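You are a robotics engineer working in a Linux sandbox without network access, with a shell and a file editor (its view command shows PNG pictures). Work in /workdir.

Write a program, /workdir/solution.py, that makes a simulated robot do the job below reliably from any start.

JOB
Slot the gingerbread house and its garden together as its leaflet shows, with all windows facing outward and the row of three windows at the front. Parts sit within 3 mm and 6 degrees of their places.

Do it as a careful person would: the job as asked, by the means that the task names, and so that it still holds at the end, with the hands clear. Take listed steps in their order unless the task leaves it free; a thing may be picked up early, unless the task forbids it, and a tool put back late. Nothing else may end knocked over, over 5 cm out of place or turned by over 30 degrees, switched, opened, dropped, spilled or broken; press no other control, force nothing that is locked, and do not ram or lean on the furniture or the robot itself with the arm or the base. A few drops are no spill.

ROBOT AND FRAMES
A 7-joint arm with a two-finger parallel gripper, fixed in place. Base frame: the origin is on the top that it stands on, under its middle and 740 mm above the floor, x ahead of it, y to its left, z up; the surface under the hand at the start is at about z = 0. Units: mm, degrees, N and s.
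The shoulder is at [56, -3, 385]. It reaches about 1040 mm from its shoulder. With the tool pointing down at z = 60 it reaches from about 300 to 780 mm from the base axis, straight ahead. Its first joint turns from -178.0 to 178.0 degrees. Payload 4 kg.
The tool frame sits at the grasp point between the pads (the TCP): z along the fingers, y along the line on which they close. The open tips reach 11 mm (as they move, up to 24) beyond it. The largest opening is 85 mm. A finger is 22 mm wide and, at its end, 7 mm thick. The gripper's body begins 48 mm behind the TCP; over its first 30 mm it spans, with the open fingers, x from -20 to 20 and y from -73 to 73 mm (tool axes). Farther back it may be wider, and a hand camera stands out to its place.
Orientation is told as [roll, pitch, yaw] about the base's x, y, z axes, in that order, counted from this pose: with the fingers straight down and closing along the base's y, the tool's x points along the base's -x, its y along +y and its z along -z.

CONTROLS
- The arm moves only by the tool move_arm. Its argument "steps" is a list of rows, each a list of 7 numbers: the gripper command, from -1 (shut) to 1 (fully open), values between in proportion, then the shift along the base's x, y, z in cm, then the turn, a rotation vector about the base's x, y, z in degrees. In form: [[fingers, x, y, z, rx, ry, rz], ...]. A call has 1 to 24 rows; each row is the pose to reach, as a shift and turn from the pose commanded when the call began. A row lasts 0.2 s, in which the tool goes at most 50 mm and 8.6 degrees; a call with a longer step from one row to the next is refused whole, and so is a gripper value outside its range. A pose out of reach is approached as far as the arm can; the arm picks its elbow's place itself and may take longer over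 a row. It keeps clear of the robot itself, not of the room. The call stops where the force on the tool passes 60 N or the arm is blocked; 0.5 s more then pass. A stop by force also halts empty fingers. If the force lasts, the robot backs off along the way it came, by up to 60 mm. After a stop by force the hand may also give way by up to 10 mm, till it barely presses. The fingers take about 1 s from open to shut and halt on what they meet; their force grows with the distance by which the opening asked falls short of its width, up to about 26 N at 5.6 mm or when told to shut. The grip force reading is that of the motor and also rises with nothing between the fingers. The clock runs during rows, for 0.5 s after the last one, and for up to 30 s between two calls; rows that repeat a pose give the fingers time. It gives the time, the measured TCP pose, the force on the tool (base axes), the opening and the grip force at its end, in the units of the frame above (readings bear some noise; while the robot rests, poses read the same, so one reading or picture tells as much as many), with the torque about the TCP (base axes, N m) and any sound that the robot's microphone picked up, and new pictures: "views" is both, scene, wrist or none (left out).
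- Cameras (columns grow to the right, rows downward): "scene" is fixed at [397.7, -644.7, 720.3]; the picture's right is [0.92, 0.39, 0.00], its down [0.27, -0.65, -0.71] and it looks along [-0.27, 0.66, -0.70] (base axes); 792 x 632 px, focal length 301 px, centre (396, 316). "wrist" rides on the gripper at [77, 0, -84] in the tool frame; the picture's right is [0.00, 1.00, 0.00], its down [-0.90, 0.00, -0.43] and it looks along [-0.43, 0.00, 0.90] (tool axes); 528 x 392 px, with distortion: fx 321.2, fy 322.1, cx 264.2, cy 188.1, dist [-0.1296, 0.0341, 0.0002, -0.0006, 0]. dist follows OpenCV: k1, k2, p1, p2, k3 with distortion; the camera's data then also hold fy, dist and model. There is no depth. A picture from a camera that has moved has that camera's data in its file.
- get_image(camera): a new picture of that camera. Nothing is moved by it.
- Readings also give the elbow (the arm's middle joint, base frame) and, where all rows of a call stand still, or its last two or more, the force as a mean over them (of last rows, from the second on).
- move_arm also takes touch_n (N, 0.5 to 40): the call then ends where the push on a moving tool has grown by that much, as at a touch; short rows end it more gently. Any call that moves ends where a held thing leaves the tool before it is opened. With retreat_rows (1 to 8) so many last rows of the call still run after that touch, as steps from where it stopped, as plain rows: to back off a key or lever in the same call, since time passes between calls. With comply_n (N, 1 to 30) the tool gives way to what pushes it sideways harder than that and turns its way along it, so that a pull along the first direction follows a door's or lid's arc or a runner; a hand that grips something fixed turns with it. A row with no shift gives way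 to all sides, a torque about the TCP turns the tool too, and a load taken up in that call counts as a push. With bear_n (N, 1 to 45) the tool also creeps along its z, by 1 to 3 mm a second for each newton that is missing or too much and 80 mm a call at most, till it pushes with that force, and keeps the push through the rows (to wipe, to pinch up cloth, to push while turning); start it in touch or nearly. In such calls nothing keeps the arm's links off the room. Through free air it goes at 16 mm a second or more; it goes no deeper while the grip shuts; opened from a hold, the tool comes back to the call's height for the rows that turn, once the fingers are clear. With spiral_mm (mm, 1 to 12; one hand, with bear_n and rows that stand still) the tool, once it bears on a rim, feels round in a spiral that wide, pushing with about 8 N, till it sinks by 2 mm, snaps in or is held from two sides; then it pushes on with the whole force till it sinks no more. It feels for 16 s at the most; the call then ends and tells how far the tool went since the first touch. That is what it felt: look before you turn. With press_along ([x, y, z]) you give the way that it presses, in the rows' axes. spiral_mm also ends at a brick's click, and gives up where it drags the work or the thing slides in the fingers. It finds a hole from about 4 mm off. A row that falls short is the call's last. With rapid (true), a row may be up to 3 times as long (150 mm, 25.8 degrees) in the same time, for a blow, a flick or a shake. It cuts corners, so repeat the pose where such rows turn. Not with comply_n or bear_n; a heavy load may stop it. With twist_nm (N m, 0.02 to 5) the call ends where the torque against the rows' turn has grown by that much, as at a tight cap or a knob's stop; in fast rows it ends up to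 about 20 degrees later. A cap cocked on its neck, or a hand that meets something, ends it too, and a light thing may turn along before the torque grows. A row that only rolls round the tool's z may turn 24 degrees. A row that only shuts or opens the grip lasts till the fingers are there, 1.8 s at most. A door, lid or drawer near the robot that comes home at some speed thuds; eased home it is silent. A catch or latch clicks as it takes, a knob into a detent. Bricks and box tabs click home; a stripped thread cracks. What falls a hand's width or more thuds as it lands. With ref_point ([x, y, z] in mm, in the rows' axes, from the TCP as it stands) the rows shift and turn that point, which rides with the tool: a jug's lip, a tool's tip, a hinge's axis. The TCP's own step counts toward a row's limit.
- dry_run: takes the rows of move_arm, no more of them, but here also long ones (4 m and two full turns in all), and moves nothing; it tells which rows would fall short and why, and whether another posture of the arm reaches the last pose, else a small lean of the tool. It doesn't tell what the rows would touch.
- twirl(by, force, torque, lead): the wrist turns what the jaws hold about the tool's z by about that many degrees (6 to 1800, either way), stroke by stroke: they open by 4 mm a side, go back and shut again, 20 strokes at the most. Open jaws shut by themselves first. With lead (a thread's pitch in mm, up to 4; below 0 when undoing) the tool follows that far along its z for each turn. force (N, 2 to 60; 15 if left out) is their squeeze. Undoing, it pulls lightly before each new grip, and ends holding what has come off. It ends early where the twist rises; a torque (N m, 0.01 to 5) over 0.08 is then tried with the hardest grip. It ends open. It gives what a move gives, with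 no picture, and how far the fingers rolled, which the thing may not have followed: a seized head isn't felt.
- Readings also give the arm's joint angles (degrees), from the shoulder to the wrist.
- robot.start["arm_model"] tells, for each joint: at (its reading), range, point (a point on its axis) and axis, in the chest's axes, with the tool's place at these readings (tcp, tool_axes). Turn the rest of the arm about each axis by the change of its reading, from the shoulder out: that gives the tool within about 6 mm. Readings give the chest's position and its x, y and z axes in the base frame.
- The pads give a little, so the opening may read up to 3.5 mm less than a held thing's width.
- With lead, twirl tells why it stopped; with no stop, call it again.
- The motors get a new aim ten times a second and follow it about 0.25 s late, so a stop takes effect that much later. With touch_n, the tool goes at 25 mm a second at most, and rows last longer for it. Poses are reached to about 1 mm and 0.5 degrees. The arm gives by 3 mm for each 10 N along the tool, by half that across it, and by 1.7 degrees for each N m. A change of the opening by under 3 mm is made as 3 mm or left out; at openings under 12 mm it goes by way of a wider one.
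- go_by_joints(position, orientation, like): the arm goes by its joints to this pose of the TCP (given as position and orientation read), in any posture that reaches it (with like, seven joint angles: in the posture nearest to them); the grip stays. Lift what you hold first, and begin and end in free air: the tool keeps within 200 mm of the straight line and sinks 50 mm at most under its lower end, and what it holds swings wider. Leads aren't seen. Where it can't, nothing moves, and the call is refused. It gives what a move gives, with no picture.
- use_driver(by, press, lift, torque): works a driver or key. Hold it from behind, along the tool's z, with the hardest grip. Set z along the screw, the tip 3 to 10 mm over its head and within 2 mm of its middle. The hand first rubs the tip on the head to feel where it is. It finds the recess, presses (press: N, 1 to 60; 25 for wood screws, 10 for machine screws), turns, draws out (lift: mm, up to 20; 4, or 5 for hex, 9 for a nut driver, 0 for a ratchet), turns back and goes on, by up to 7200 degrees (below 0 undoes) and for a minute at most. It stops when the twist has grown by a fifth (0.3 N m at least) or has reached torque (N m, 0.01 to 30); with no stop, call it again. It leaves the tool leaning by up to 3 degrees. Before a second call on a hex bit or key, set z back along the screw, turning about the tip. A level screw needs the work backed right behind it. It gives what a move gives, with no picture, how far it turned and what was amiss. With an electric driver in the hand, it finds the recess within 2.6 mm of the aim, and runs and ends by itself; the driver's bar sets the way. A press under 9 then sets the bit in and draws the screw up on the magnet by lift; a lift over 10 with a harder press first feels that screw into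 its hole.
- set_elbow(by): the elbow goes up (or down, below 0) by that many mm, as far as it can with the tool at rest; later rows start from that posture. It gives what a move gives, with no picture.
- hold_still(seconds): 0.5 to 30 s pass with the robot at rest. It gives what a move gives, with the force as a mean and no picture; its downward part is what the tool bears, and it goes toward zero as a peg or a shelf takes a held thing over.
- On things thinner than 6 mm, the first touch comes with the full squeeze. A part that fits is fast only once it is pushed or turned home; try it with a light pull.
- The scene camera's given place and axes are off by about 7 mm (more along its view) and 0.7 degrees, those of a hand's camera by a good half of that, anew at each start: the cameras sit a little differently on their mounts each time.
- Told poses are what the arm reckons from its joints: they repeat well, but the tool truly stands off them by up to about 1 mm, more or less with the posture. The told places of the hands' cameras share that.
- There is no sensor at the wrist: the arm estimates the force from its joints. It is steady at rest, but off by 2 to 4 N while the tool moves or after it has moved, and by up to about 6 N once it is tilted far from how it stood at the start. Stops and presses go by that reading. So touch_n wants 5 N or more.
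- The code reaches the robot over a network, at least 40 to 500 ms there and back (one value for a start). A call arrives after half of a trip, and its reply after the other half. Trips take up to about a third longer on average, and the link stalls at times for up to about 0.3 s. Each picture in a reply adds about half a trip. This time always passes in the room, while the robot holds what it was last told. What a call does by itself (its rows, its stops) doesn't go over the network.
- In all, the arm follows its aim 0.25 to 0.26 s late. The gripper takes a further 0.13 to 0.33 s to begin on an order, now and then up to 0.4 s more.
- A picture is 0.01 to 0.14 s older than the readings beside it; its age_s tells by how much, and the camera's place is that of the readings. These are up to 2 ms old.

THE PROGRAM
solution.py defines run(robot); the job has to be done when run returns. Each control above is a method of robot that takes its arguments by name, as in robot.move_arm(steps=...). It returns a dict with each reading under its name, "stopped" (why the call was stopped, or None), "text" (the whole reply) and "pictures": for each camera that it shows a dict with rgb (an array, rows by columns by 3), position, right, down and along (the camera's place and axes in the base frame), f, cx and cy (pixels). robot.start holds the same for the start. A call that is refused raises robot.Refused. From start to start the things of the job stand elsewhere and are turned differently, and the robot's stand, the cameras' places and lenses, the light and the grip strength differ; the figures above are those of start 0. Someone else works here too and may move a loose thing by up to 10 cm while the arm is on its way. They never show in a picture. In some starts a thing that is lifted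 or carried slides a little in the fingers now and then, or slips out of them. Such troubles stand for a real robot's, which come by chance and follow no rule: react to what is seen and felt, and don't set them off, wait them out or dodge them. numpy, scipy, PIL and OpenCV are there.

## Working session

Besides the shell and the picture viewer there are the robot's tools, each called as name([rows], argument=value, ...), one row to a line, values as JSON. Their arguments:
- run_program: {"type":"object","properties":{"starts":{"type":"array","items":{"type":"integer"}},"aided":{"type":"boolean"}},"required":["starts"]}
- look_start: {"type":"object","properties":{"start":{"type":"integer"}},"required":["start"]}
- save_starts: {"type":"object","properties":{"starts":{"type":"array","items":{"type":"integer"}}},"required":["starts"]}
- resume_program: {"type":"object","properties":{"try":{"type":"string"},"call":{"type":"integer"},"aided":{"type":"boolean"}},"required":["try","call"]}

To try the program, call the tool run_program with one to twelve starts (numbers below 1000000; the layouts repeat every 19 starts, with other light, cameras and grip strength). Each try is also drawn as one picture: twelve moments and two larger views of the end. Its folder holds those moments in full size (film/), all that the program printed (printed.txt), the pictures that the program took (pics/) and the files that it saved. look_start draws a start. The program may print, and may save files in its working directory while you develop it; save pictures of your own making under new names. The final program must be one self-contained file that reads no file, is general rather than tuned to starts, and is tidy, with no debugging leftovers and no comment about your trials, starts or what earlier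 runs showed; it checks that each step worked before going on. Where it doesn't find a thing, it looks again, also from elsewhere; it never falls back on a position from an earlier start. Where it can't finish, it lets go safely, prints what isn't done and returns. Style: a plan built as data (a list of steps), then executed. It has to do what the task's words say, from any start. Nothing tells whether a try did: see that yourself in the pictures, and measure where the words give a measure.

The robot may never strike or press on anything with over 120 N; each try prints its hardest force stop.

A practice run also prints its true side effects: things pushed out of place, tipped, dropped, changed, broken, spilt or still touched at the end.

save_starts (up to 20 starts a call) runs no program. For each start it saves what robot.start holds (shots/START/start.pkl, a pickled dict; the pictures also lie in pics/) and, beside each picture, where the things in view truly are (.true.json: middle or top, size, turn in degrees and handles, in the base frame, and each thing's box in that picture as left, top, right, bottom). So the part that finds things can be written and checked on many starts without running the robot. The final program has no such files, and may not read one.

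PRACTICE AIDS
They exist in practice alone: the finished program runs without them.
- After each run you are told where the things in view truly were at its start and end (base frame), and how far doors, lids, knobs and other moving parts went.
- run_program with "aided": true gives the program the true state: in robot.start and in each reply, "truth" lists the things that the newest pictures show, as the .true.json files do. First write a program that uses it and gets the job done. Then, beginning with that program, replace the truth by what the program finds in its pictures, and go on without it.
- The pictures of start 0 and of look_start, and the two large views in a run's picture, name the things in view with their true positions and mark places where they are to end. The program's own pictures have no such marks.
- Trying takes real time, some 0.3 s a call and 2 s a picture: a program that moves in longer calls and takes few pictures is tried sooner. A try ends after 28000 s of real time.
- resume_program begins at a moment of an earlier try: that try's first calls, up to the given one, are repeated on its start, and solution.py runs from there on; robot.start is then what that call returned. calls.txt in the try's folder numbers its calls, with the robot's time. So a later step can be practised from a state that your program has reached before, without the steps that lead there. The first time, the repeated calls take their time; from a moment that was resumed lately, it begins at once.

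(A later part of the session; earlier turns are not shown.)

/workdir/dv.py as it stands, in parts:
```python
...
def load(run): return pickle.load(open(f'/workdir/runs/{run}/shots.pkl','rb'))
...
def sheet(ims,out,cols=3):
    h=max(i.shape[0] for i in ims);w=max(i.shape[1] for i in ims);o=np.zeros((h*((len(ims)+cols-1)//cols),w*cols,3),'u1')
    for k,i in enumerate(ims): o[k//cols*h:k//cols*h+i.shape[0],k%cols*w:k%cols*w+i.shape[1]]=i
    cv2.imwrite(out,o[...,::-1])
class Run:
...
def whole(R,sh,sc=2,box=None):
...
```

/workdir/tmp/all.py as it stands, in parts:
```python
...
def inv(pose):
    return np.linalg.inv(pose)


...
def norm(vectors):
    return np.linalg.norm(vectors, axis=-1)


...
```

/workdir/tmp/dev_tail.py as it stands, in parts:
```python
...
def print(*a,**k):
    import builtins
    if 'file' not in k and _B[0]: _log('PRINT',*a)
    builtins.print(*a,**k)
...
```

run_program(starts=[19,21,24,29,31,32,34,35,36,37], aided=true)

```text
start 19: the program ran to its end; ended at 2760 s after 1342 calls; force stops 0; side effects: none; picture: runs/023_start19/film.png
truly, at the start (base frame, mm): gingerbread base middle [384.0, -123.0, 12.0], turned 44.0 degrees; gingerbread gable middle [13.0, -300.0, 95.0], turned 27.0 degrees; gingerbread gable middle [151.0, -228.0, 95.0], turned 27.0 degrees; gingerbread front wall middle [55.0, -386.0, 60.0], turned 27.0 degrees; gingerbread back wall middle [197.0, -312.0, 60.0], turned 27.0 degrees; gingerbread roof middle [552.0, -7.0, 14.0], turned -54.0 degrees; chimney stack middle [751.0, 129.0, 15.0], turned 139.0 degrees; wafer chimney pot middle [609.0, 102.0, 15.0], turned -84.0 degrees; biscuit railing middle [113.0, -541.0, 24.0], turned 27.0 degrees; gingerbread roof middle [489.0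, 133.0, 14.0], turned 45.0 degrees; chimney stack middle [754.0, 59.0, 15.0], turned -146.0 degrees; wafer chimney pot middle [699.0, -38.0, 15.0], turned -79.0 degrees; biscuit railing middle [202.0, -495.0, 24.0], turned 27.0 degrees; iced biscuit door middle [291.0, -449.0, 39.0], turned 27.0 degrees; gingerbread bay window middle [822.0, 19.0, 28.0], turned -15.0 degrees; tree trunk biscuit middle [118.0, -454.0, 43.0], turned 27.0 degrees
truly, at the end (base frame, mm): gingerbread base middle [384.0, -123.0, 12.0], turned 44.0 degrees; gingerbread gable middle [395.0, -58.0, 102.0], turned 134.0 degrees; gingerbread gable middle [318.0, -133.0, 102.0], turned 134.0 degrees; gingerbread front wall middle [390.0, -130.0, 79.0], turned 44.0 degrees; gingerbread back wall middle [322.0, -61.0, 79.0], turned -136.0 degrees; gingerbread roof middle [282.0, -39.0, 42.0], turned -136.0 degrees; chimney stack middle [318.0, -134.0, 192.0], turned -135.0 degrees; wafer chimney pot middle [394.0, -58.0, 211.0], turned -109.0 degrees; biscuit railing middle [486.0, -158.0, 31.0], turned -136.0 degrees; gingerbread roof middle [489.0, 133.0, 14.0], turned 45.0 degrees; chimney stack middle [394.0, -58.0, 192.0], turned -136.0 degrees; wafer chimney pot middle [317.0, -134.0, 211.0], turned -89.0 degrees; biscuit railing middle [438.0, -206.0, 31.0], turned -136.0 degrees; iced biscuit door middle [416.0, -119.0, 46.0], turned 44.0 degrees; gingerbread bay window middle [386.0, -156.0, 40.0], turned 45.0 degrees; tree trunk biscuit middle [366.0, -222.0, 50.0], turned 45.0 degrees
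back roof: it isn't in its place
back roof: a roof is nowhere to be seen
back roof: a roof is nowhere to be seen
back roof: a roof is nowhere to be seen
back roof: a roof is nowhere to be seen
SKIP back roof the back roof wouldn't go in
front roof: a roof is nowhere to be seen
front roof: a roof is nowhere to be seen
front roof: a roof is nowhere to be seen
front roof: a roof is nowhere to be seen
front roof: a roof is nowhere to be seen
SKIP front roof the front roof wouldn't go in
pillar box: it has slipped out of the fingers
placed 16 calls 1319 pics 451 sim 2759.6 real 2910 cpu 158

start 21: the program ran to its end; ended at 1467 s after 643 calls; force stops 0; side effects: none; picture: runs/023_start21/film.png
truly, at the start (base frame, mm): gingerbread base middle [410.0, -156.0, 12.0], turned 40.0 degrees; gingerbread gable middle [6.0, -352.0, 95.0], turned 49.0 degrees; gingerbread gable middle [108.0, -234.0, 95.0], turned 49.0 degrees; gingerbread front wall middle [76.0, -416.0, 60.0], turned 49.0 degrees; gingerbread back wall middle [181.0, -295.0, 60.0], turned 49.0 degrees; gingerbread roof middle [570.0, 52.0, 14.0], turned 45.0 degrees; chimney stack middle [669.0, -91.0, 15.0], turned 5.0 degrees; wafer chimney pot middle [767.0, 81.0, 15.0], turned 8.0 degrees; biscuit railing middle [188.0, -539.0, 24.0], turned 49.0 degrees; gingerbread roof middle [522.0, 141.0, 14.0], turned -137.0 degrees; chimney stack middle [624.0, -42.0, 15.0], turned -103.0 degrees; wafer chimney pot middle [757.0, -17.0, 15.0], turned 78.0 degrees; biscuit railing middle [254.0, -463.0, 24.0], turned 49.0 degrees; iced biscuit door middle [319.0, -388.0, 39.0], turned 49.0 degrees; gingerbread bay window middle [674.0, 32.0, 28.0], turned 91.0 degrees; tree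 trunk biscuit middle [161.0, -456.0, 43.0], turned 49.0 degrees
truly, at the end (base frame, mm): gingerbread base middle [410.0, -156.0, 12.0], turned 40.0 degrees; gingerbread gable middle [343.0, -160.0, 102.0], turned 131.0 degrees; gingerbread gable middle [425.0, -90.0, 102.0], turned 130.0 degrees; gingerbread front wall middle [416.0, -162.0, 79.0], turned 40.0 degrees; gingerbread back wall middle [353.0, -89.0, 79.0], turned -140.0 degrees; gingerbread roof middle [411.0, -157.0, 161.0], turned 40.0 degrees; chimney stack middle [426.0, -90.0, 192.0], turned 40.0 degrees; wafer chimney pot middle [426.0, -90.0, 211.0], turned 59.0 degrees; biscuit railing middle [509.0, -198.0, 31.0], turned -139.0 degrees; gingerbread roof middle [357.0, -94.0, 161.0], turned -140.0 degrees; chimney stack middle [344.0, -160.0, 192.0], turned -140.0 degrees; wafer chimney pot middle [344.0, -159.0, 211.0], turned 42.0 degrees; biscuit railing middle [457.0, -242.0, 31.0], turned 40.0 degrees; iced biscuit door middle [442.0, -152.0, 46.0], turned 40.0 degrees; gingerbread bay window middle [410.0, -188.0, 40.0], turned 41.0 degrees; tree trunk biscuit middle [385.0, -253.0, 50.0], turned 40.0 degrees
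back roof: it has slid in the fingers
pillar box: it has slid in the fingers
placed 18 calls 642 pics 289 sim 1466.2 real 1972 cpu 133

start 24: the program ran to its end; ended at 323 s after 154 calls; force stops 0; side effects: none; picture: runs/023_start24/film.png
truly, at the start (base frame, mm): gingerbread base middle [124.0, 420.0, 12.0], turned 135.0 degrees; gingerbread gable middle [311.0, 34.0, 95.0], turned 133.0 degrees; gingerbread gable middle [204.0, 147.0, 95.0], turned 133.0 degrees; gingerbread front wall middle [381.0, 97.0, 60.0], turned 133.0 degrees; gingerbread back wall middle [271.0, 214.0, 60.0], turned 133.0 degrees; gingerbread roof middle [-52.0, 570.0, 14.0], turned 135.0 degrees; chimney stack middle [-114.0, 732.0, 15.0], turned -149.0 degrees; wafer chimney pot middle [-201.0, 600.0, 15.0], turned 173.0 degrees; biscuit railing middle [515.0, 196.0, 24.0], turned 133.0 degrees; gingerbread roof middle [-147.0, 498.0, 14.0], turned 136.0 degrees; chimney stack middle [-4.0, 635.0, 15.0], turned 143.0 degrees; wafer chimney pot middle [-154.0, 615.0, 15.0], turned -169.0 degrees; biscuit railing middle [446.0, 269.0, 24.0], turned 133.0 degrees; iced biscuit door middle [377.0, 342.0, 39.0], turned 133.0 degrees; gingerbread bay window middle [0.0, 719.0, 28.0], turned -146.0 degrees; tree trunk biscuit middle [429.0, 177.0, 43.0], turned 133.0 degrees
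truly, at the end (base frame, mm): gingerbread base middle [124.0, 420.0, 12.0], turned 135.0 degrees; gingerbread gable middle [311.0, 34.0, 95.0], turned 133.0 degrees; gingerbread gable middle [204.0, 147.0, 95.0], turned 133.0 degrees; gingerbread front wall middle [381.0, 97.0, 60.0], turned 133.0 degrees; gingerbread back wall middle [271.0, 214.0, 60.0], turned 133.0 degrees; gingerbread roof middle [-52.0, 570.0, 14.0], turned 135.0 degrees; chimney stack middle [-114.0, 732.0, 15.0], turned -149.0 degrees; wafer chimney pot middle [-201.0, 600.0, 15.0], turned 173.0 degrees; biscuit railing middle [515.0, 196.0, 24.0], turned 133.0 degrees; gingerbread roof middle [-147.0, 498.0, 14.0], turned 136.0 degrees; chimney stack middle [-4.0, 635.0, 15.0], turned 143.0 degrees; wafer chimney pot middle [-154.0, 615.0, 15.0], turned -169.0 degrees; biscuit railing middle [446.0, 269.0, 24.0], turned 133.0 degrees; iced biscuit door middle [377.0, 342.0, 39.0], turned 133.0 degrees; gingerbread bay window middle [0.0, 719.0, 28.0], turned -146.0 degrees; tree trunk biscuit middle [429.0, 177.0, 43.0], turned 133.0 degrees
Not done: bay window, door, left gable, right gable, back wall, front wall, back roof, front roof, left stack, right stack, left pot, right pot, trunk, crown, left railing, right railing, pillar box, lamp post (a stack is nowhere to be seen)
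placed 0 calls 147 pics 46 sim 322.7 real 421 cpu 40

start 29: the program ran to its end; ended at 1432 s after 594 calls; force stops 0; side effects: none; picture: runs/023_start29/film.png
truly, at the start (base frame, mm): gingerbread base middle [398.0, 271.0, 12.0], turned 98.0 degrees; gingerbread gable middle [257.0, -132.0, 95.0], turned 86.0 degrees; gingerbread gable middle [269.0, 23.0, 95.0], turned 86.0 degrees; gingerbread front wall middle [351.0, -141.0, 60.0], turned 86.0 degrees; gingerbread back wall middle [363.0, 18.0, 60.0], turned 86.0 degrees; gingerbread roof middle [480.0, 620.0, 14.0], turned -94.0 degrees; chimney stack middle [542.0, 471.0, 15.0], turned 65.0 degrees; wafer chimney pot middle [511.0, 737.0, 15.0], turned -79.0 degrees; biscuit railing middle [514.0, -174.0, 24.0], turned 86.0 degrees; gingerbread roof middle [241.0, 551.0, 14.0], turned 94.0 degrees; chimney stack middle [570.0, 683.0, 15.0], turned -96.0 degrees; wafer chimney pot middle [558.0, 598.0, 15.0], turned -38.0 degrees; biscuit railing middle [522.0, -74.0, 24.0], turned 86.0 degrees; iced biscuit door middle [530.0, 25.0, 39.0], turned 86.0 degrees; gingerbread bay window middle [404.0, 500.0, 28.0], turned 114.0 degrees; tree trunk biscuit middle [443.0, -123.0, 43.0], turned 86.0 degrees
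truly, at the end (base frame, mm): gingerbread base middle [398.0, 271.0, 12.0], turned 98.0 degrees; gingerbread gable middle [365.0, 212.0, 102.0], turned -172.0 degrees; gingerbread gable middle [350.0, 319.0, 102.0], turned 8.0 degrees; gingerbread front wall middle [405.0, 273.0, 79.0], turned 98.0 degrees; gingerbread back wall middle [310.0, 259.0, 79.0], turned -82.0 degrees; gingerbread roof middle [398.0, 271.0, 161.0], turned 98.0 degrees; chimney stack middle [366.0, 213.0, 192.0], turned 98.0 degrees; wafer chimney pot middle [366.0, 213.0, 211.0], turned 63.0 degrees; biscuit railing middle [486.0, 332.0, 31.0], turned -82.0 degrees; gingerbread roof middle [317.0, 259.0, 161.0], turned -82.0 degrees; chimney stack middle [350.0, 319.0, 192.0], turned 98.0 degrees; wafer chimney pot middle [350.0, 319.0, 211.0], turned -36.0 degrees; biscuit railing middle [495.0, 265.0, 31.0], turned -82.0 degrees; iced biscuit door middle [412.0, 299.0, 46.0], turned 98.0 degrees; gingerbread bay window middle [425.0, 254.0, 40.0], turned 97.0 degrees; tree trunk biscuit middle [466.0, 197.0, 50.0], turned 98.0 degrees
placed 18 calls 593 pics 252 sim 1431.3 real 1906 cpu 105

start 31: the program ran to its end; ended at 1252 s after 568 calls; force stops 0; side effects: none; picture: runs/023_start31/film.png
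truly, at the start (base frame, mm): gingerbread base middle [392.0, 284.0, 12.0], turned 87.0 degrees; gingerbread gable middle [261.0, -113.0, 95.0], turned 86.0 degrees; gingerbread gable middle [271.0, 43.0, 95.0], turned 86.0 degrees; gingerbread front wall middle [355.0, -121.0, 60.0], turned 86.0 degrees; gingerbread back wall middle [366.0, 39.0, 60.0], turned 86.0 degrees; gingerbread roof middle [390.0, 477.0, 14.0], turned 0.0 degrees; chimney stack middle [385.0, 608.0, 15.0], turned -76.0 degrees; wafer chimney pot middle [437.0, 704.0, 15.0], turned 176.0 degrees; biscuit railing middle [519.0, -151.0, 24.0], turned 86.0 degrees; gingerbread roof middle [194.0, 505.0, 14.0], turned -94.0 degrees; chimney stack middle [529.0, 586.0, 15.0], turned 62.0 degrees; wafer chimney pot middle [486.0, 666.0, 15.0], turned 43.0 degrees; biscuit railing middle [525.0, -51.0, 24.0], turned 86.0 degrees; iced biscuit door middle [532.0, 49.0, 39.0], turned 86.0 degrees; gingerbread bay window middle [311.0, 617.0, 28.0], turned -65.0 degrees; tree trunk biscuit middle [447.0, -101.0, 43.0], turned 86.0 degrees
truly, at the end (base frame, mm): gingerbread base middle [393.0, 284.0, 12.0], turned 87.0 degrees; gingerbread gable middle [350.0, 232.0, 102.0], turned 177.0 degrees; gingerbread gable middle [355.0, 340.0, 102.0], turned -3.0 degrees; gingerbread front wall middle [400.0, 284.0, 79.0], turned 87.0 degrees; gingerbread back wall middle [304.0, 288.0, 79.0], turned -93.0 degrees; gingerbread roof middle [311.0, 288.0, 161.0], turned -93.0 degrees; chimney stack middle [350.0, 232.0, 192.0], turned -93.0 degrees; wafer chimney pot middle [355.0, 340.0, 211.0], turned 13.0 degrees; biscuit railing middle [488.0, 260.0, 31.0], turned -92.0 degrees; gingerbread roof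 middle [393.0, 284.0, 161.0], turned 87.0 degrees; chimney stack middle [355.0, 340.0, 192.0], turned 88.0 degrees; wafer chimney pot middle [350.0, 232.0, 211.0], turned 142.0 degrees; biscuit railing middle [491.0, 328.0, 31.0], turned -93.0 degrees; iced biscuit door middle [412.0, 309.0, 46.0], turned 87.0 degrees; gingerbread bay window middle [416.0, 262.0, 40.0], turned 88.0 degrees; tree trunk biscuit middle [447.0, 199.0, 50.0], turned 88.0 degrees
placed 18 calls 564 pics 227 sim 1251.5 real 1642 cpu 93

start 32: the program ran to its end; ended at 1136 s after 583 calls; force stops 0; side effects: none; picture: runs/023_start32/film.png
truly, at the start (base frame, mm): gingerbread base middle [365.0, -127.0, 12.0], turned 37.0 degrees; gingerbread gable middle [-13.0, -335.0, 95.0], turned 40.0 degrees; gingerbread gable middle [106.0, -234.0, 95.0], turned 40.0 degrees; gingerbread front wall middle [47.0, -409.0, 60.0], turned 40.0 degrees; gingerbread back wall middle [169.0, -306.0, 60.0], turned 40.0 degrees; gingerbread roof middle [590.0, 6.0, 14.0], turned 73.0 degrees; chimney stack middle [798.0, 61.0, 15.0], turned 143.0 degrees; wafer chimney pot middle [573.0, 161.0, 15.0], turned -51.0 degrees; biscuit railing middle [138.0, -548.0, 24.0], turned 40.0 degrees; gingerbread roof middle [460.0, 141.0, 14.0], turned 45.0 degrees; chimney stack middle [556.0, -228.0, 15.0], turned 129.0 degrees; wafer chimney pot middle [616.0, 148.0, 15.0], turned -153.0 degrees; biscuit railing middle [214.0, -483.0, 24.0], turned 40.0 degrees; iced biscuit door middle [291.0, -418.0, 39.0], turned 40.0 degrees; gingerbread bay window middle [697.0, -53.0, 28.0], turned -60.0 degrees; tree trunk biscuit middle [124.0, -462.0, 43.0], turned 40.0 degrees
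truly, at the end (base frame, mm): gingerbread base middle [366.0, -127.0, 12.0], turned 37.0 degrees; gingerbread gable middle [384.0, -63.0, 102.0], turned 127.0 degrees; gingerbread gable middle [298.0, -128.0, 102.0], turned 127.0 degrees; gingerbread front wall middle [371.0, -133.0, 79.0], turned 37.0 degrees; gingerbread back wall middle [313.0, -57.0, 79.0], turned -143.0 degrees; gingerbread roof middle [316.0, -62.0, 161.0], turned -143.0 degrees; chimney stack middle [384.0, -63.0, 192.0], turned 38.0 degrees; wafer chimney pot middle [299.0, -128.0, 211.0], turned -116.0 degrees; biscuit railing middle [408.0, -216.0, 31.0], turned -142.0 degrees; gingerbread roof middle [366.0, -128.0, 161.0], turned 37.0 degrees; chimney stack middle [299.0, -128.0, 192.0], turned 37.0 degrees; wafer chimney pot middle [384.0, -63.0, 211.0], turned 154.0 degrees; biscuit railing middle [462.0, -175.0, 31.0], turned -143.0 degrees; iced biscuit door middle [397.0, -127.0, 46.0], turned 37.0 degrees; gingerbread bay window middle [364.0, -160.0, 40.0], turned 38.0 degrees; tree trunk biscuit middle [335.0, -223.0, 50.0], turned 37.0 degrees
placed 18 calls 579 pics 251 sim 1136.1 real 1517 cpu 99

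start 34: the program ran to its end; ended at 317 s after 171 calls; force stops 0; side effects: none; picture: runs/023_start34/film.png
truly, at the start (base frame, mm): gingerbread base middle [392.0, -131.0, 12.0], turned 45.0 degrees; gingerbread gable middle [23.0, -297.0, 95.0], turned 27.0 degrees; gingerbread gable middle [162.0, -225.0, 95.0], turned 27.0 degrees; gingerbread front wall middle [65.0, -382.0, 60.0], turned 27.0 degrees; gingerbread back wall middle [207.0, -308.0, 60.0], turned 27.0 degrees; gingerbread roof middle [557.0, 50.0, 14.0], turned 45.0 degrees; chimney stack middle [609.0, -79.0, 15.0], turned -56.0 degrees; wafer chimney pot middle [645.0, -129.0, 15.0], turned -21.0 degrees; biscuit railing middle [124.0, -538.0, 24.0], turned 27.0 degrees; gingerbread roof middle [482.0, 122.0, 14.0], turned -130.0 degrees; chimney stack middle [762.0, 34.0, 15.0], turned 93.0 degrees; wafer chimney pot middle [712.0, 77.0, 15.0], turned -146.0 degrees; biscuit railing middle [212.0, -492.0, 24.0], turned 27.0 degrees; iced biscuit door middle [301.0, -446.0, 39.0], turned 27.0 degrees; gingerbread bay window middle [653.0, -23.0, 28.0], turned -40.0 degrees; tree trunk biscuit middle [129.0, -451.0, 43.0], turned 27.0 degrees
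truly, at the end (base frame, mm): gingerbread base middle [392.0, -131.0, 12.0], turned 45.0 degrees; gingerbread gable middle [23.0, -297.0, 95.0], turned 27.0 degrees; gingerbread gable middle [162.0, -225.0, 95.0], turned 27.0 degrees; gingerbread front wall middle [65.0, -382.0, 60.0], turned 27.0 degrees; gingerbread back wall middle [207.0, -308.0, 60.0], turned 27.0 degrees; gingerbread roof middle [557.0, 50.0, 14.0], turned 45.0 degrees; chimney stack middle [609.0, -79.0, 15.0], turned -56.0 degrees; wafer chimney pot middle [645.0, -129.0, 15.0], turned -21.0 degrees; biscuit railing middle [124.0, -538.0, 24.0], turned 27.0 degrees; gingerbread roof middle [482.0, 122.0, 14.0], turned -130.0 degrees; chimney stack middle [762.0, 34.0, 15.0], turned 93.0 degrees; wafer chimney pot middle [712.0, 77.0, 15.0], turned -146.0 degrees; biscuit railing middle [212.0, -492.0, 24.0], turned 27.0 degrees; iced biscuit door middle [301.0, -446.0, 39.0], turned 27.0 degrees; gingerbread bay window middle [653.0, -23.0, 28.0], turned -40.0 degrees; tree trunk biscuit middle [129.0, -451.0, 43.0], turned 27.0 degrees
Not done: bay window, door, left gable, right gable, back wall, front wall, back roof, front roof, left stack, right stack, left pot, right pot, trunk, crown, left railing, right railing, pillar box, lamp post (a stack is nowhere to be seen)
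placed 0 calls 167 pics 50 sim 317.0 real 445 cpu 40

start 35: the program ran to its end; ended at 264 s after 134 calls; force stops 0; side effects: none; picture: runs/023_start35/film.png
truly, at the start (base frame, mm): gingerbread base middle [468.0, -78.0, 12.0], turned 44.0 degrees; gingerbread gable middle [73.0, -286.0, 95.0], turned 47.0 degrees; gingerbread gable middle [180.0, -172.0, 95.0], turned 47.0 degrees; gingerbread front wall middle [142.0, -352.0, 60.0], turned 47.0 degrees; gingerbread back wall middle [251.0, -235.0, 60.0], turned 47.0 degrees; gingerbread roof middle [544.0, 137.0, 14.0], turned -40.0 degrees; chimney stack middle [606.0, -173.0, 15.0], turned -48.0 degrees; wafer chimney pot middle [658.0, -137.0, 15.0], turned -106.0 degrees; biscuit railing middle [249.0, -479.0, 24.0], turned 47.0 degrees; gingerbread roof middle [701.0, 158.0, 14.0], turned -44.0 degrees; chimney stack middle [879.0, 140.0, 15.0], turned -40.0 degrees; wafer chimney pot middle [637.0, 329.0, 15.0], turned 174.0 degrees; biscuit railing middle [317.0, -406.0, 24.0], turned 47.0 degrees; iced biscuit door middle [385.0, -333.0, 39.0], turned 47.0 degrees; gingerbread bay window middle [771.0, 284.0, 28.0], turned -13.0 degrees; tree trunk biscuit middle [225.0, -395.0, 43.0], turned 47.0 degrees
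truly, at the end (base frame, mm): gingerbread base middle [468.0, -78.0, 12.0], turned 44.0 degrees; gingerbread gable middle [73.0, -286.0, 95.0], turned 47.0 degrees; gingerbread gable middle [180.0, -172.0, 95.0], turned 47.0 degrees; gingerbread front wall middle [142.0, -352.0, 60.0], turned 47.0 degrees; gingerbread back wall middle [251.0, -235.0, 60.0], turned 47.0 degrees; gingerbread roof middle [544.0, 137.0, 14.0], turned -40.0 degrees; chimney stack middle [606.0, -173.0, 15.0], turned -48.0 degrees; wafer chimney pot middle [658.0, -137.0, 15.0], turned -106.0 degrees; biscuit railing middle [249.0, -479.0, 24.0], turned 47.0 degrees; gingerbread roof middle [701.0, 158.0, 14.0], turned -44.0 degrees; chimney stack middle [879.0, 140.0, 15.0], turned -40.0 degrees; wafer chimney pot middle [637.0, 329.0, 15.0], turned 174.0 degrees; biscuit railing middle [317.0, -406.0, 24.0], turned 47.0 degrees; iced biscuit door middle [385.0, -333.0, 39.0], turned 47.0 degrees; gingerbread bay window middle [771.0, 284.0, 28.0], turned -13.0 degrees; tree trunk biscuit middle [225.0, -395.0, 43.0], turned 47.0 degrees
Not done: bay window, door, left gable, right gable, back wall, front wall, back roof, front roof, left stack, right stack, left pot, right pot, trunk, crown, left railing, right railing, pillar box, lamp post (a bay is nowhere to be seen)
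placed 0 calls 130 pics 38 sim 264.0 real 359 cpu 34

start 36: the program ran to its end; ended at 1213 s after 586 calls; force stops 0; side effects: none; picture: runs/023_start36/film.png
truly, at the start (base frame, mm): gingerbread base middle [336.0, 281.0, 12.0], turned 86.0 degrees; gingerbread gable middle [248.0, -113.0, 95.0], turned 86.0 degrees; gingerbread gable middle [259.0, 43.0, 95.0], turned 86.0 degrees; gingerbread front wall middle [343.0, -121.0, 60.0], turned 86.0 degrees; gingerbread back wall middle [354.0, 39.0, 60.0], turned 86.0 degrees; gingerbread roof middle [403.0, 526.0, 14.0], turned -97.0 degrees; chimney stack middle [544.0, 240.0, 15.0], turned 134.0 degrees; wafer chimney pot middle [213.0, 703.0, 15.0], turned -31.0 degrees; biscuit railing middle [506.0, -152.0, 24.0], turned 86.0 degrees; gingerbread roof middle [203.0, 521.0, 14.0], turned -103.0 degrees; chimney stack middle [316.0, 573.0, 15.0], turned -179.0 degrees; wafer chimney pot middle [293.0, 451.0, 15.0], turned -122.0 degrees; biscuit railing middle [513.0, -52.0, 24.0], turned 86.0 degrees; iced biscuit door middle [520.0, 47.0, 39.0], turned 86.0 degrees; gingerbread bay window middle [550.0, 476.0, 28.0], turned 125.0 degrees; tree trunk biscuit middle [435.0, -102.0, 43.0], turned 86.0 degrees
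truly, at the end (base frame, mm): gingerbread base middle [336.0, 281.0, 12.0], turned 86.0 degrees; gingerbread gable middle [292.0, 230.0, 102.0], turned 176.0 degrees; gingerbread gable middle [299.0, 337.0, 102.0], turned -4.0 degrees; gingerbread front wall middle [343.0, 281.0, 79.0], turned 86.0 degrees; gingerbread back wall middle [248.0, 287.0, 79.0], turned -94.0 degrees; gingerbread roof middle [254.0, 286.0, 161.0], turned -94.0 degrees; chimney stack middle [299.0, 337.0, 192.0], turned 86.0 degrees; wafer chimney pot middle [298.0, 336.0, 211.0], turned -36.0 degrees; biscuit railing middle [430.0, 255.0, 31.0], turned -94.0 degrees; gingerbread roof middle [337.0, 281.0, 161.0], turned 86.0 degrees; chimney stack middle [293.0, 230.0, 192.0], turned 86.0 degrees; wafer chimney pot middle [293.0, 230.0, 211.0], turned -173.0 degrees; biscuit railing middle [434.0, 323.0, 31.0], turned 87.0 degrees; iced biscuit door middle [356.0, 305.0, 46.0], turned 86.0 degrees; gingerbread bay window middle [359.0, 259.0, 40.0], turned 86.0 degrees; tree trunk biscuit middle [388.0, 196.0, 50.0], turned 87.0 degrees
front wall: it isn't where it was
placed 18 calls 581 pics 258 sim 1212.6 real 1614 cpu 98

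start 37: the program ran to its end; ended at 1299 s after 583 calls; force stops 0; side effects: none; picture: runs/023_start37/film.png
truly, at the start (base frame, mm): gingerbread base middle [191.0, 332.0, 12.0], turned 134.0 degrees; gingerbread gable middle [439.0, -85.0, 95.0], turned 143.0 degrees; gingerbread gable middle [315.0, 9.0, 95.0], turned 143.0 degrees; gingerbread front wall middle [498.0, -10.0, 60.0], turned 143.0 degrees; gingerbread back wall middle [371.0, 86.0, 60.0], turned 143.0 degrees; gingerbread roof middle [75.0, 591.0, 14.0], turned 139.0 degrees; chimney stack middle [322.0, 458.0, 15.0], turned -6.0 degrees; wafer chimney pot middle [-41.0, 639.0, 15.0], turned -2.0 degrees; biscuit railing middle [614.0, 109.0, 24.0], turned 143.0 degrees; gingerbread roof middle [-70.0, 443.0, 14.0], turned 143.0 degrees; chimney stack middle [171.0, 641.0, 15.0], turned 39.0 degrees; wafer chimney pot middle [-43.0, 539.0, 15.0], turned -59.0 degrees; biscuit railing middle [534.0, 170.0, 24.0], turned 143.0 degrees; iced biscuit door middle [454.0, 230.0, 39.0], turned 143.0 degrees; gingerbread bay window middle [-18.0, 712.0, 28.0], turned 143.0 degrees; tree trunk biscuit middle [533.0, 77.0, 43.0], turned 143.0 degrees
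truly, at the end (base frame, mm): gingerbread base middle [192.0, 333.0, 12.0], turned 134.0 degrees; gingerbread gable middle [200.0, 266.0, 102.0], turned -136.0 degrees; gingerbread gable middle [125.0, 345.0, 102.0], turned -136.0 degrees; gingerbread front wall middle [198.0, 338.0, 79.0], turned 134.0 degrees; gingerbread back wall middle [127.0, 271.0, 79.0], turned -46.0 degrees; gingerbread roof middle [192.0, 334.0, 161.0], turned 134.0 degrees; chimney stack middle [200.0, 267.0, 192.0], turned -47.0 degrees; wafer chimney pot middle [125.0, 345.0, 211.0], turned -7.0 degrees; biscuit railing middle [228.0, 434.0, 31.0], turned -46.0 degrees; gingerbread roof middle [-73.0, 441.0, 14.0], turned 141.0 degrees; chimney stack middle [125.0, 345.0, 192.0], turned -47.0 degrees; wafer chimney pot middle [200.0, 267.0, 211.0], turned -60.0 degrees; biscuit railing middle [275.0, 385.0, 31.0], turned 134.0 degrees; iced biscuit door middle [187.0, 364.0, 46.0], turned 134.0 degrees; gingerbread bay window middle [224.0, 334.0, 40.0], turned 134.0 degrees; tree trunk biscuit middle [290.0, 313.0, 50.0], turned 134.0 degrees
back roof: it has slid in the fingers
SKIP back roof it has slipped out of the fingers
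placed 17 calls 575 pics 246 sim 1298.4 real 1698 cpu 106
```

```bash
cd /workdir; for s in 19 37; do echo == $s; sed -n '/choose back roof/,/PRINT/p' runs/023_start$s/dev.txt | head -34 | grep -v "track [bspl]" | cut -c1-190; done
```

```text
== 19
[253|101|536] choose back roof [553.75  -4.87 -54.09] 0.1s
[256|102|541]   track roof0.82/269 [-0.02 -0.82  0.5  -0.55  0.23 -0.05]
[259|103|548]   track roof0.87/603 [-0.03  0.2   1.23 -0.11  0.15  0.01]
[260|104|550]   track roof0.68/552 [ 0.38 -0.09  1.14  0.08  0.12  0.02]
[261|104|552]   squeeze 0.9 1.8 31.6 tilt 40 32
[262|105|554]   held roof0.66/545 [-0.04 -1.35 -0.83 -0.22  0.08  0.21] F 1.7 h -165.3 Wz -1.1 best 0.67 [-0.03 -1.61 -0.94 -0.17  0.07  0.23]
[266|106|564]   held roof0.67/548 [-0.05 -1.46 -0.86 -0.13  0.05  0.3 ] F 1.6 h 44.3 Wz -0.6 best 0.67 [-0.04 -1.7  -0.97 -0.05  0.04  0.31]
[266|106|564]   seat base0.90/105 gable0.74/186 gable0.87/185 off [ 0.72 -5.3  44.88 -0.11  0.17  0.54] hosts [ 0.27 -0.69  0.24  0.21]
[267|107|567]   held roof0.66/548 [-0.11 -1.26 -0.82 -0.11  0.06  0.23] F 1.7 h 13.8 Wz -2.3 best 0.64 [-0.08 -1.58 -0.94 -0.04  0.05  0.31]
[267|107|567]   seat base0.45/59 gable0.07/213 gable0.20/227 off [-0.68  3.47 11.35 -0.31  0.44 -0.2 ] hosts [ 0.27 -0.69  0.24  0.21]
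[268|108|570]   held roof0.66/548 [-0.05 -1.35 -0.83 -0.11  0.07  0.36] F 1.9 h 14.5 Wz -3.1 best 0.65 [-0.04 -1.67 -0.96 -0.05  0.06  0.35]
[268|108|570]   seat base0.30/47 gable0.06/230 gable0.11/248 off [-0.55  3.34 11.65 -0.2  -0.19 -0.74] hosts [ 0.27 -0.69  0.24  0.21]
[269|109|573]   held roof0.67/548 [-0.09 -1.41 -0.85 -0.12  0.06  0.32] F 1.4 h 14.0 Wz -2.2 best 0.66 [-0.07 -1.66 -0.96 -0.05  0.06  0.33]
[269|109|573]   seat base0.25/55 gable0.04/216 gable0.06/228 off [ 0.28  1.98 12.48 -0.   -0.11  0.14] hosts [ 0.27 -0.69  0.24  0.21]
[270|110|576]   held roof0.69/548 [-0.07 -1.4  -0.86 -0.11  0.06  0.33] F 1.0 h 14.1 Wz -2.4 best 0.67 [-0.06 -1.65 -0.97 -0.02  0.05  0.34]
[270|110|576]   seat base0.23/54 gable0.04/219 gable0.06/234 off [ 0.26  1.12 14.21 -0.   -0.02  0.2 ] hosts [ 0.27 -0.69  0.24  0.21]
[271|111|579]   held roof0.69/548 [-0.08 -1.4  -0.85 -0.15  0.05  0.37] F 1.4 h 14.3 Wz -1.5 best 0.68 [-0.08 -1.64 -0.96 -0.02  0.04  0.37]
[271|111|579]   seat base0.20/59 gable0.03/218 gable0.03/222 off [-0.26  1.63 12.39 -0.02 -0.21  0.04] hosts [ 0.27 -0.69  0.24  0.21]
[272|112|582]   held roof0.71/548 [-0.06 -1.38 -0.86 -0.09  0.07  0.29] F 2.2 h 14.0 Wz -1.1
[272|112|582]   seat base0.30/53 gable0.03/218 gable0.05/221 off [ 0.46  0.94 14.59 -0.01 -0.02  0.03] hosts [ 0.27 -0.69  0.24  0.21]
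[273|113|584]   held roof0.70/548 [-0.1  -1.36 -0.85 -0.14  0.05  0.35] F 1.9 h 14.2 Wz -1.1
[273|113|584]   seat base0.20/59 gable0.04/219 gable0.06/233 off [-0.55  0.05 14.35 -0.04 -0.02  0.02] hosts [ 0.27 -0.69  0.24  0.21]
[274|114|585]   held roof0.65/546 [-0.09 -1.46 -0.87 -0.11  0.06  0.36] F 1.5 h 7.7 Wz 0.0 best 0.65 [-0.08 -1.75 -1.   -0.06  0.05  0.38]
[275|115|588]   held roof0.03/480 [ 0.12  0.49 -0.39  0.58 -0.11 -0.44] F 2.4 h 1.8 Wz 0.8 SLID 0.56 [-0.07  1.13  0.86 14.94  0.1   0.33]
[275|115|588]   ENTER True
[280|116|601]   seat base0.68/320 gable0.45/66 gable0.44/69 off  hosts [ 0.15  0.33 -0.35  0.17]
[282|116|609]   refused go_by_joints it found no way there; nothing moved
[285|117|617]   seat base0.64/331 gable0.59/116 gable0.49/68 off  hosts [ 0.17 -0.18 -0.34 -0.05]
[289|118|632]   seat base0.61/328 gable0.32/52 gable0.61/108 off  hosts [ 0.47  0.88 -0.49  0.04]
== 37
[240|92|568] choose back roof [ 73.85 590.49 139.25] 0.1s
[243|93|573]   track roof0.82/327 [-0.2   0.4   0.06 -0.29 -0.08 -0.05]
[247|94|583]   track roof0.80/603 [ 0.38  0.45  0.4  -0.06  0.    0.03]
[248|95|586]   track roof0.75/551 [-0.17 -0.23  0.26  0.04  0.04 -0.09]
[251|95|592]   squeeze 0.9 1.3 31.7 tilt 40 32
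[252|96|594]   held roof0.70/545 [ 0.38 -0.71 -0.92 -0.32  0.09 -0.07] F 1.1 h -201.4 Wz -1.2
[255|97|605]   held roof0.66/546 [ 0.3  -1.11 -1.2  -0.54  0.31 -0.24] F 1.0 h 43.6 Wz -0.2 best 0.66 [ 0.31 -1.29 -1.27 -0.53  0.31 -0.24]
[255|97|605]   seat base0.84/110 gable0.84/192 gable0.87/191 off [ 0.88 -5.16 43.68 -0.62  0.22 -0.54] hosts [-0.07 -0.24  0.17  0.05]
[256|98|608]   held roof0.66/546 [ 0.3  -1.26 -1.25 -1.01  0.3  -0.26] F 1.0 h 14.2 Wz 0.4 best 0.66 [ 0.29 -1.44 -1.31 -1.05  0.3  -0.24]
[256|98|608]   seat base0.79/40 gable0.89/234 gable0.88/229 off [-0.6   0.09 14.37 -0.48  0.11  0.43] hosts [ 0.48 -0.74  0.56  0.02]
[257|99|611]   held roof0.67/547 [ 0.25 -1.57 -1.37 -1.51  0.29 -0.14] F 0.5 h 14.4 Wz 0.3 best 0.67 [ 0.25 -1.73 -1.41 -1.58  0.29 -0.15]
[257|99|611]   seat base0.60/60 gable0.11/262 gable0.09/265 off [-0.35  4.26 10.64 -0.54 -0.17 -0.36] hosts [ 0.48 -0.74  0.56  0.02]
[258|100|614]   held roof0.68/548 [ 0.24 -1.92 -1.5  -2.02  0.27 -0.22] F 0.5 h 14.1 Wz 0.8 best 0.67 [ 0.26 -2.02 -1.53 -2.13  0.28 -0.22]
[258|100|614]   seat base0.38/50 gable0.07/237 gable0.06/241 off [ 0.52 -0.25 13.92 -1.16 -0.1  -0.25] hosts [ 0.48 -0.74  0.56  0.02]
[259|101|618]   held roof0.46/547 [ 0.23 -2.11 -1.58 -2.02  0.2  -0.3 ] F 0.8 h 13.5 Wz -0.1 SLID 0.68 [ 0.26 -2.24 -1.61 -2.61  0.27 -0.2 ]
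[259|101|618]   seat base0.32/60 gable0.23/212 gable0.23/240 off [-0.28 -2.4  15.09 -1.01 -0.11 -0.2 ] hosts [ 0.48 -0.74  0.56  0.02]
[260|102|621]   held roof0.68/547 [-0.01 -0.24 -0.1  -0.49 -0.01  0.03] F 0.8 h 14.6 Wz 0.3 best 0.68 [ 0.   -0.26 -0.1  -0.55 -0.01  0.  ]
[260|102|621]   seat base0.65/63 gable0.21/216 gable0.20/254 off [-0.15 -0.53 13.95 -0.75 -0.16 -0.09] hosts [ 0.48 -0.74  0.56  0.02]
[261|103|624]   held roof0.70/551 [ 0.05 -0.49 -0.2  -0.98  0.03  0.  ] F 0.9 h 13.9 Wz 0.0 best 0.7 [ 0.04 -0.47 -0.18 -1.07  0.02  0.02]
[261|103|624]   seat base0.54/62 gable0.16/227 gable0.21/246 off [-0.36 -0.06 14.05 -0.96  0.24 -0.32] hosts [ 0.48 -0.74  0.56  0.02]
[262|104|628]   held roof0.69/551 [-0.01 -0.69 -0.32 -1.41 -0.03  0.01] F 1.1 h 14.4 Wz -0.4 best 0.69 [-0.   -0.67 -0.29 -1.54 -0.03  0.01]
[262|104|628]   seat base0.37/61 gable0.23/212 gable0.21/230 off [ 0.4  -0.87 14.53 -0.7   0.19 -0.32] hosts [ 0.48 -0.74  0.56  0.02]
[263|105|631]   held roof0.71/551 [-0.   -0.95 -0.41 -1.95 -0.02  0.03] F 0.3 h 14.3 Wz -0.4
[263|105|631]   seat base0.38/67 gable0.21/217 gable0.18/239 off [-0.27 -0.79 13.58 -1.2   0.03 -0.38] hosts [ 0.48 -0.74  0.56  0.02]
[264|106|633]   held roof0.08/546 [ 0.   -0.51  0.16 -0.31  0.27 -1.09] F 0.3 h 8.3 Wz -0.4 SLID 0.68 [ 0.04 -1.25  0.37  5.16 -0.    0.04]
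[264|107|633]   STOP move_arm stopped in row 4: the force on the tool changed by as much as was asked; the commanded pos [-2.1, -1.0, -0.8] 31.7 0.9
[265|107|636]   held roof0.01/520 [ 0.22  0.3  -0.12 -0.09 -0.64 -0.28] F 0.9 h 4.5 Wz -0.8 SLID 0.7 [ 0.08  1.33  0.5  17.86 -0.08  0.02]
[265|107|636]   ENTER False
[266|108|639]   held roof0.57/362 [-0.02 -0.17  0.19 -0.19  0.06  0.09] F 0.0 h 15.3 Wz -0.7 best 0.57 [-0.02 -0.19  0.21 -0.24  0.06  0.1 ]
[266|108|639] PRINT back roof: it has slid in the fingers
```

```bash
cd /workdir; for s in 24 34 35; do echo == $s; grep "search stack\|search bay\|calib" runs/023_start$s/dev.txt | cut -c1-150; done
```

```text
== 24
[64|19|135] calib [-0.66 -1.93  3.04  0.28 -0.02  0.04] [123.79 419.66 135.1 ] 11
[64|19|135] search bay 0.67[-1,719,-146] 0.44[-1,719,34] 0.28[-3,721,-165] 1.1s
[64|19|135] search stack 0.58[-5,635,143] 0.61[-116,733,32] 0.55[-4,635,-37] 1.0s
[67|20|170] search stack 0.55[-4,635,-37] 0.54[-5,635,143] 0.36[-4,635,-138] 1.0s
[137|42|306] search stack 0.55[-5,635,143] 0.51[-4,635,-37] 0.29[-5,635,32] 1.7s
== 34
[69|19|126] calib [ 0.51  0.43  4.47  0.06 -0.05 -0.8 ] [ 392.81 -130.25   45.03] 11
[69|19|126] search bay 0.48[654,-23,-41] 0.47[654,-23,139] 0.14[650,-28,-69] 1.2s
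[73|20|159] search stack 0.56[610,-79,-56] 0.56[609,-79,124] 0.54[764,34,-87] 1.1s
[82|23|174] search stack 0.56[610,-79,-56] 0.55[609,-79,124] 0.43[609,-77,32] 1.0s
[155|45|301] search stack 0.57[610,-78,125] 0.56[610,-78,-56] 0.40[609,-77,34] 1.9s
== 35
[69|19|129] calib [-2.42  2.36 -1.28  0.18  0.06 -0.2 ] [466.7  -77.4   44.39] 10
[69|19|129] search bay 0.11[866,123,50] 0.07[599,-173,-139] 0.07[867,126,-143] 1.1s
[130|37|264] search bay 0.05[873,142,111] 0.06[867,127,-117] 0.03[873,138,-171] 1.9s
```

```bash
cd /workdir; python - <<'EOF'
exec(open('/workdir/dv.py').read())
R=Run('023_start19');a=[whole(R,106,1.2),whole(R,107,1.2)]
R=Run('023_start37');a+=[whole(R,98,1.2),whole(R,99,1.2)]
sheet(a,'/workdir/tmp/v.png',2)
EOF
```

```text
(no output)
```

View /workdir/tmp/v.png

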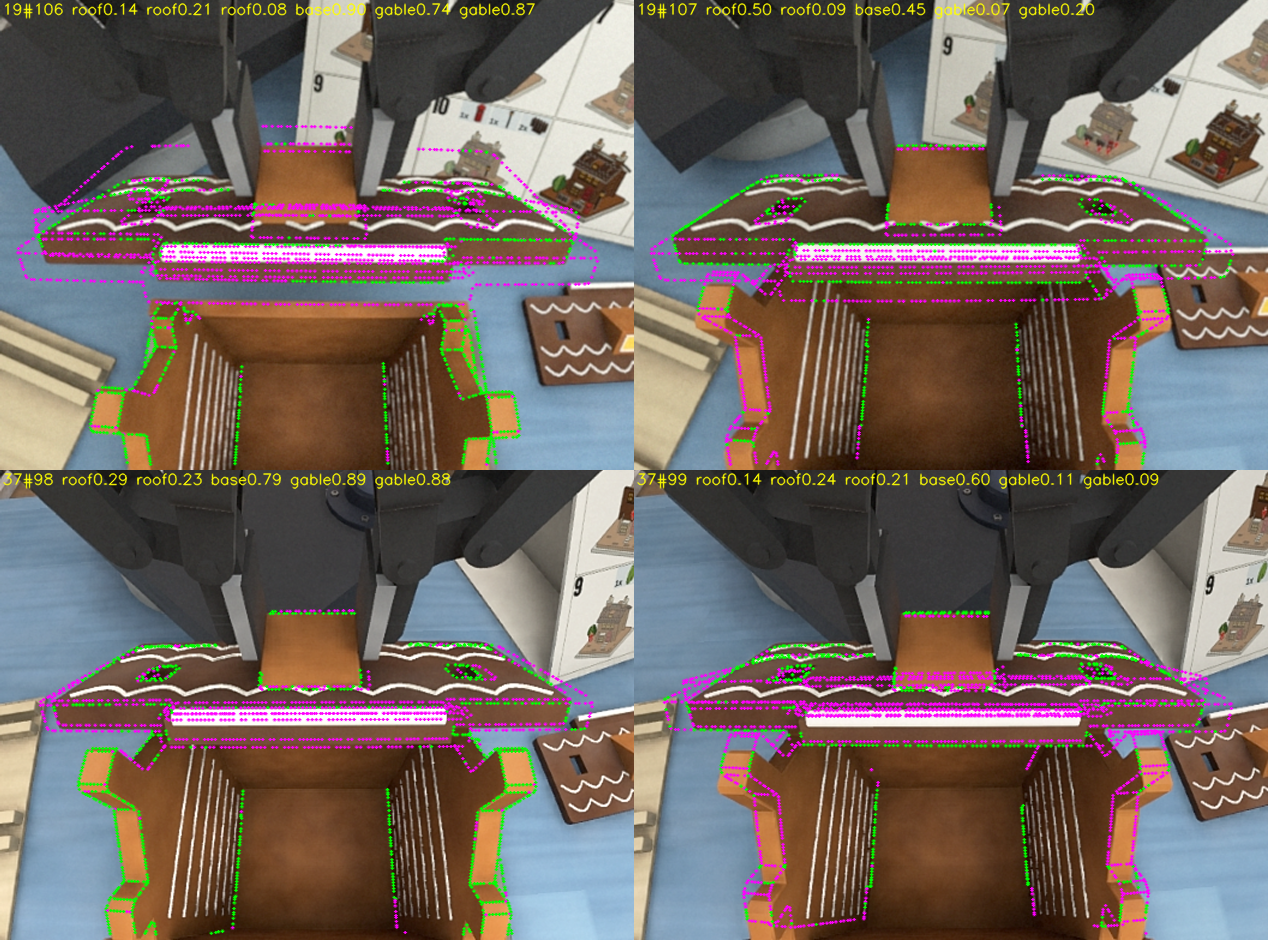

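```bash
cd /workdir; cat > tmp/bs.py <<'EOF'
import sys,glob,re,collections,numpy as np,pickle
from scipy.spatial.transform import Rotation
D=collections.defaultdict(list)
for r in sorted(glob.glob(f'/workdir/runs/{sys.argv[1]}*')):
    F=pickle.load(open(r+'/fits.pkl','rb'))['fits'];k=None;n=0;last=None
    for f in F:
        if f['by']=='see_held':
            if f['kind']!=k: n=0
            k=f['kind'];last=f['shots']
        if f['by']=='see_seat' and f['kind']=='base' and f['shots']==last:
            d=(np.linalg.inv(f['start'])@f['pose'])[:3,3];D[k].append((f['n'],f['q'],np.linalg.norm(d),np.sqrt(np.linalg.eigvalsh(f['cov'][:3,:3]).max()) if f['cov'] is not None else 9))
for k,v in D.items():
    v=np.array(v);print(f"{k:11s} n={len(v):3d} count {np.percentile(v[:,0],[0,10,50]).round()} q {np.percentile(v[:,1],[0,10,50]).round(2)} move {np.percentile(v[:,2],[50,90,100]).round(1)} sd {np.percentile(v[:,3],[50,100]).round(2)}")
EOF
python tmp/bs.py 023; sed -n '/choose pillar/,/PLACED pillar/p' runs/023_start19/dev.txt | grep -v "track [bsrl]\|track pot" | head -24| cut -c1-175;  sed -n '/choose pillar/,/PRINT/p' runs/023_start21/dev.txt | grep -v "track [bsrl]\|track pot" | head -24| cut -c1-175
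```

```text
bay         n= 39 count [364. 380. 413.] q [0.87 0.9  0.96] move [0.4 0.9 1.8] sd [0.05 0.07]
door        n= 40 count [409. 410. 458.] q [0.88 0.9  0.95] move [0.4 0.7 1. ] sd [0.05 0.06]
gable       n= 59 count [157. 175. 335.] q [0.6  0.65 0.78] move [0.6 1.1 1.5] sd [0.13 0.35]
back_wall   n= 35 count [197. 212. 228.] q [0.72 0.73 0.77] move [0.6 1.  1.2] sd [0.11 0.18]
front_wall  n= 41 count [250. 266. 279.] q [0.73 0.79 0.92] move [0.5 1.1 1.9] sd [0.12 0.33]
roof        n= 64 count [ 40.  47. 141.] q [0.2  0.33 0.8 ] move [0.5 2.9 6.5] sd [0.42 1.5 ]
stack       n= 46 count [165. 179. 238.] q [0.79 0.85 0.92] move [0.5 1.  1.2] sd [0.13 0.31]
pot         n= 47 count [  0.  14. 174.] q [0.  0.  0.9] move [0.3 0.9 2.2] sd [0.21 9.  ]
trunk       n= 30 count [355. 365. 372.] q [0.64 0.66 0.73] move [0.5 1.2 2.3] sd [0.16 0.19]
crown       n= 30 count [404. 406. 424.] q [0.78 0.8  0.84] move [0.4 1.2 1.2] sd [0.11 0.12]
railing     n= 83 count [183. 275. 360.] q [0.83 0.85 0.9 ] move [0.6 1.1 1.4] sd [0.1  0.21]
pillar_box  n= 25 count [305. 346. 445.] q [0.67 0.72 0.81] move [0.7 1.1 1.5] sd [0.12 0.17]
lamp        n= 24 count [281. 346. 414.] q [0.82 0.83 0.86] move [0.4 1.  1.6] sd [0.09 0.14]
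[1249|419|2638] choose pillar box [680.56 137.5   84.6 ] 0.1s
[1252|420|2642]   track pilla0.87/60 [-0.4  -0.28  0.26  0.15 -0.01  3.04]
[1255|421|2647]   track pilla0.92/96 [ 0.18 -0.04  1.27  0.25  0.11  0.52]
[1256|422|2649]   track pilla0.92/148 [ 0.14 -0.36  1.7   0.16  0.08 -0.54]
[1257|422|2652]   squeeze 1.3 4.3 24.0 tilt 1 23.4
[1257|423|2652]   STOP move_arm stopped in row 5: the held thing left the tool; the commanded pose is now the measured one [-3.3, 1.1, 1.4] 22.0 0.1
[1259|424|2654]   held pilla0.11/115 [ 0.08  0.37  0.16  0.39 -0.25  0.02] F 0.1 h -2.1 Wz 1.2 SLID 0.53 [  3.69   0.28 -16.15  -0.57   4.47  -0.09]
[1262|425|2661]  ! see_held it has slipped out of the fingers [('pillar_box', 0.02), ('pillar_box', 0.01), ('pillar_box', 0.03), ('pillar_box', 0.03), ('pillar_box', 0.02)]
[1262|425|2661] PRINT pillar box: it has slipped out of the fingers
[1265|426|2668] search pillar_box 0.99[681,139,57] 0.79[687,164,-117] 0.25[675,116,93] 0.1s
[1265|426|2668] choose pillar box [681.   138.53  56.92] 0.4s
[1269|427|2674]   track pilla0.90/58 [-0.62  0.31  0.31  0.37  0.05  1.76]
[1272|428|2681]   track pilla0.90/95 [ 0.11 -0.3   1.14  0.22  0.19  0.96]
[1273|429|2683]   track pilla0.90/146 [ 0.12 -0.06  1.37  0.17  0.34 -1.48]
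[1274|430|2684]   track pilla0.89/147 [ 0.04 -0.03  1.46  0.2   0.23 -0.79]
[1275|430|2686]   squeeze 1.3 3.8 24.0 tilt 0 23.4
[1276|431|2688]   held pilla0.92/127 [ 0.35  0.    0.29 -0.2  -0.34  0.04] F 3.8 h 14.3 Wz -1.5
[1279|432|2694]   held pilla0.91/127 [ 0.58  0.02  0.46 -0.12 -0.56 -0.06] F 4.2 h 45.4 Wz 0.5
[1279|432|2694]   seat base0.82/410 off [ 1.56 -0.17 45.27  0.05 -0.78  0.06]
[1280|433|2696]   held pilla0.88/127 [ 0.6   0.1   0.5   0.01 -0.58  0.19] F 4.0 h 14.3 Wz -0.6
[1280|433|2696]   seat base0.79/431 off [-0.51 -0.18 14.56  0.11  0.37  0.28]
[1281|434|2698]   held pilla0.83/127 [ 0.54 -0.02  0.41 -0.14 -0.55  0.04] F 4.2 h 14.5 Wz -0.6
[1281|434|2698]   seat base0.80/426 off [-0.07  0.33 14.29 -0.05  0.29  0.1 ]
[1282|435|2700]   held pilla0.83/127 [ 0.61  0.07  0.5   0.01 -0.56  0.12] F 4.1 h 14.3 Wz 0.0
[567|256|1305] choose pillar box [748.62 118.54   8.19] 0.2s
[570|257|1313]   track pilla0.97/59 [ 0.06 -0.59  0.13  0.5  -0.05 -0.24]
[573|258|1322]   track pilla0.99/91 [ 0.04  0.28  0.92  0.13  0.09 -0.31]
[574|259|1324]   track pilla0.92/143 [ 0.08 -0.2   0.89  0.08  0.09  0.3 ]
[575|259|1327]   squeeze 1.3 4.3 23.5 tilt 0 23.4
[576|260|1329]   held pilla0.87/120 [ 0.15 -0.4   0.07 -0.33 -0.21  0.2 ] F 4.0 h 15.6 Wz -0.5
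[580|261|1336]   held pilla0.08/123 [-0.09  1.16  0.64  1.33 -0.84  0.08] F 4.7 h 36.5 Wz 0.9 SLID 0.94 [-8.75  3.18 -8.24 -1.71 -3.1   0.04]
[580|261|1336] PRINT pillar box: it has slid in the fingers
[589|265|1356] choose pillar box [748.86 118.08  30.39] 0.2s
[592|266|1365]   track pilla0.93/62 [ 0.58  0.12  0.21 -0.4  -0.04  1.59]
[595|267|1376]   track pilla0.96/91 [-0.19 -0.17  1.03  0.05  0.15  0.73]
[596|268|1378]   track pilla0.90/144 [-0.02  0.18  0.66  0.06  0.25 -0.21]
[597|268|1380]   squeeze 1.3 4.3 23.5 tilt 0 23.4
[598|269|1382]   held pilla0.89/122 [ 0.43  0.14  0.05  0.37 -0.53  0.02] F 4.1 h 15.4 Wz -1.4
[602|270|1390]   held pilla0.97/122 [ 0.43  0.07  0.03  0.25 -0.56  0.13] F 4.5 h 44.7 Wz 0.1
[602|270|1390]   seat base0.85/446 off [-0.04 -0.26 44.17  0.62 -0.21  0.1 ]
[603|271|1392]   held pilla0.95/122 [ 0.45  0.04  0.01  0.2  -0.64  0.11] F 4.3 h 14.6 Wz 1.5
[603|271|1392]   seat base0.82/499 off [ 0.44  0.44 15.   -0.14 -0.45  0.13]
[604|272|1394]   held pilla0.97/121 [ 0.44  0.08  0.08  0.37 -0.61  0.05] F 4.3 h 13.8 Wz 1.2
[604|272|1394]   seat base0.84/507 off [-0.09  0.   13.61  0.07 -0.42  0.02]
[605|273|1396]   held pilla0.97/107 [ 0.75 -0.   -0.06  0.17 -1.03  0.13] F 4.0 h 8.1 Wz 1.2
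[606|274|1398]   held pilla0.97/100 [ 0.62  0.19  0.01  0.39 -0.89  0.25] F 4.8 h 0.9 Wz 4.1
[606|274|1398]   ENTER True
[611|275|1408]   seat base0.80/375 off 
```

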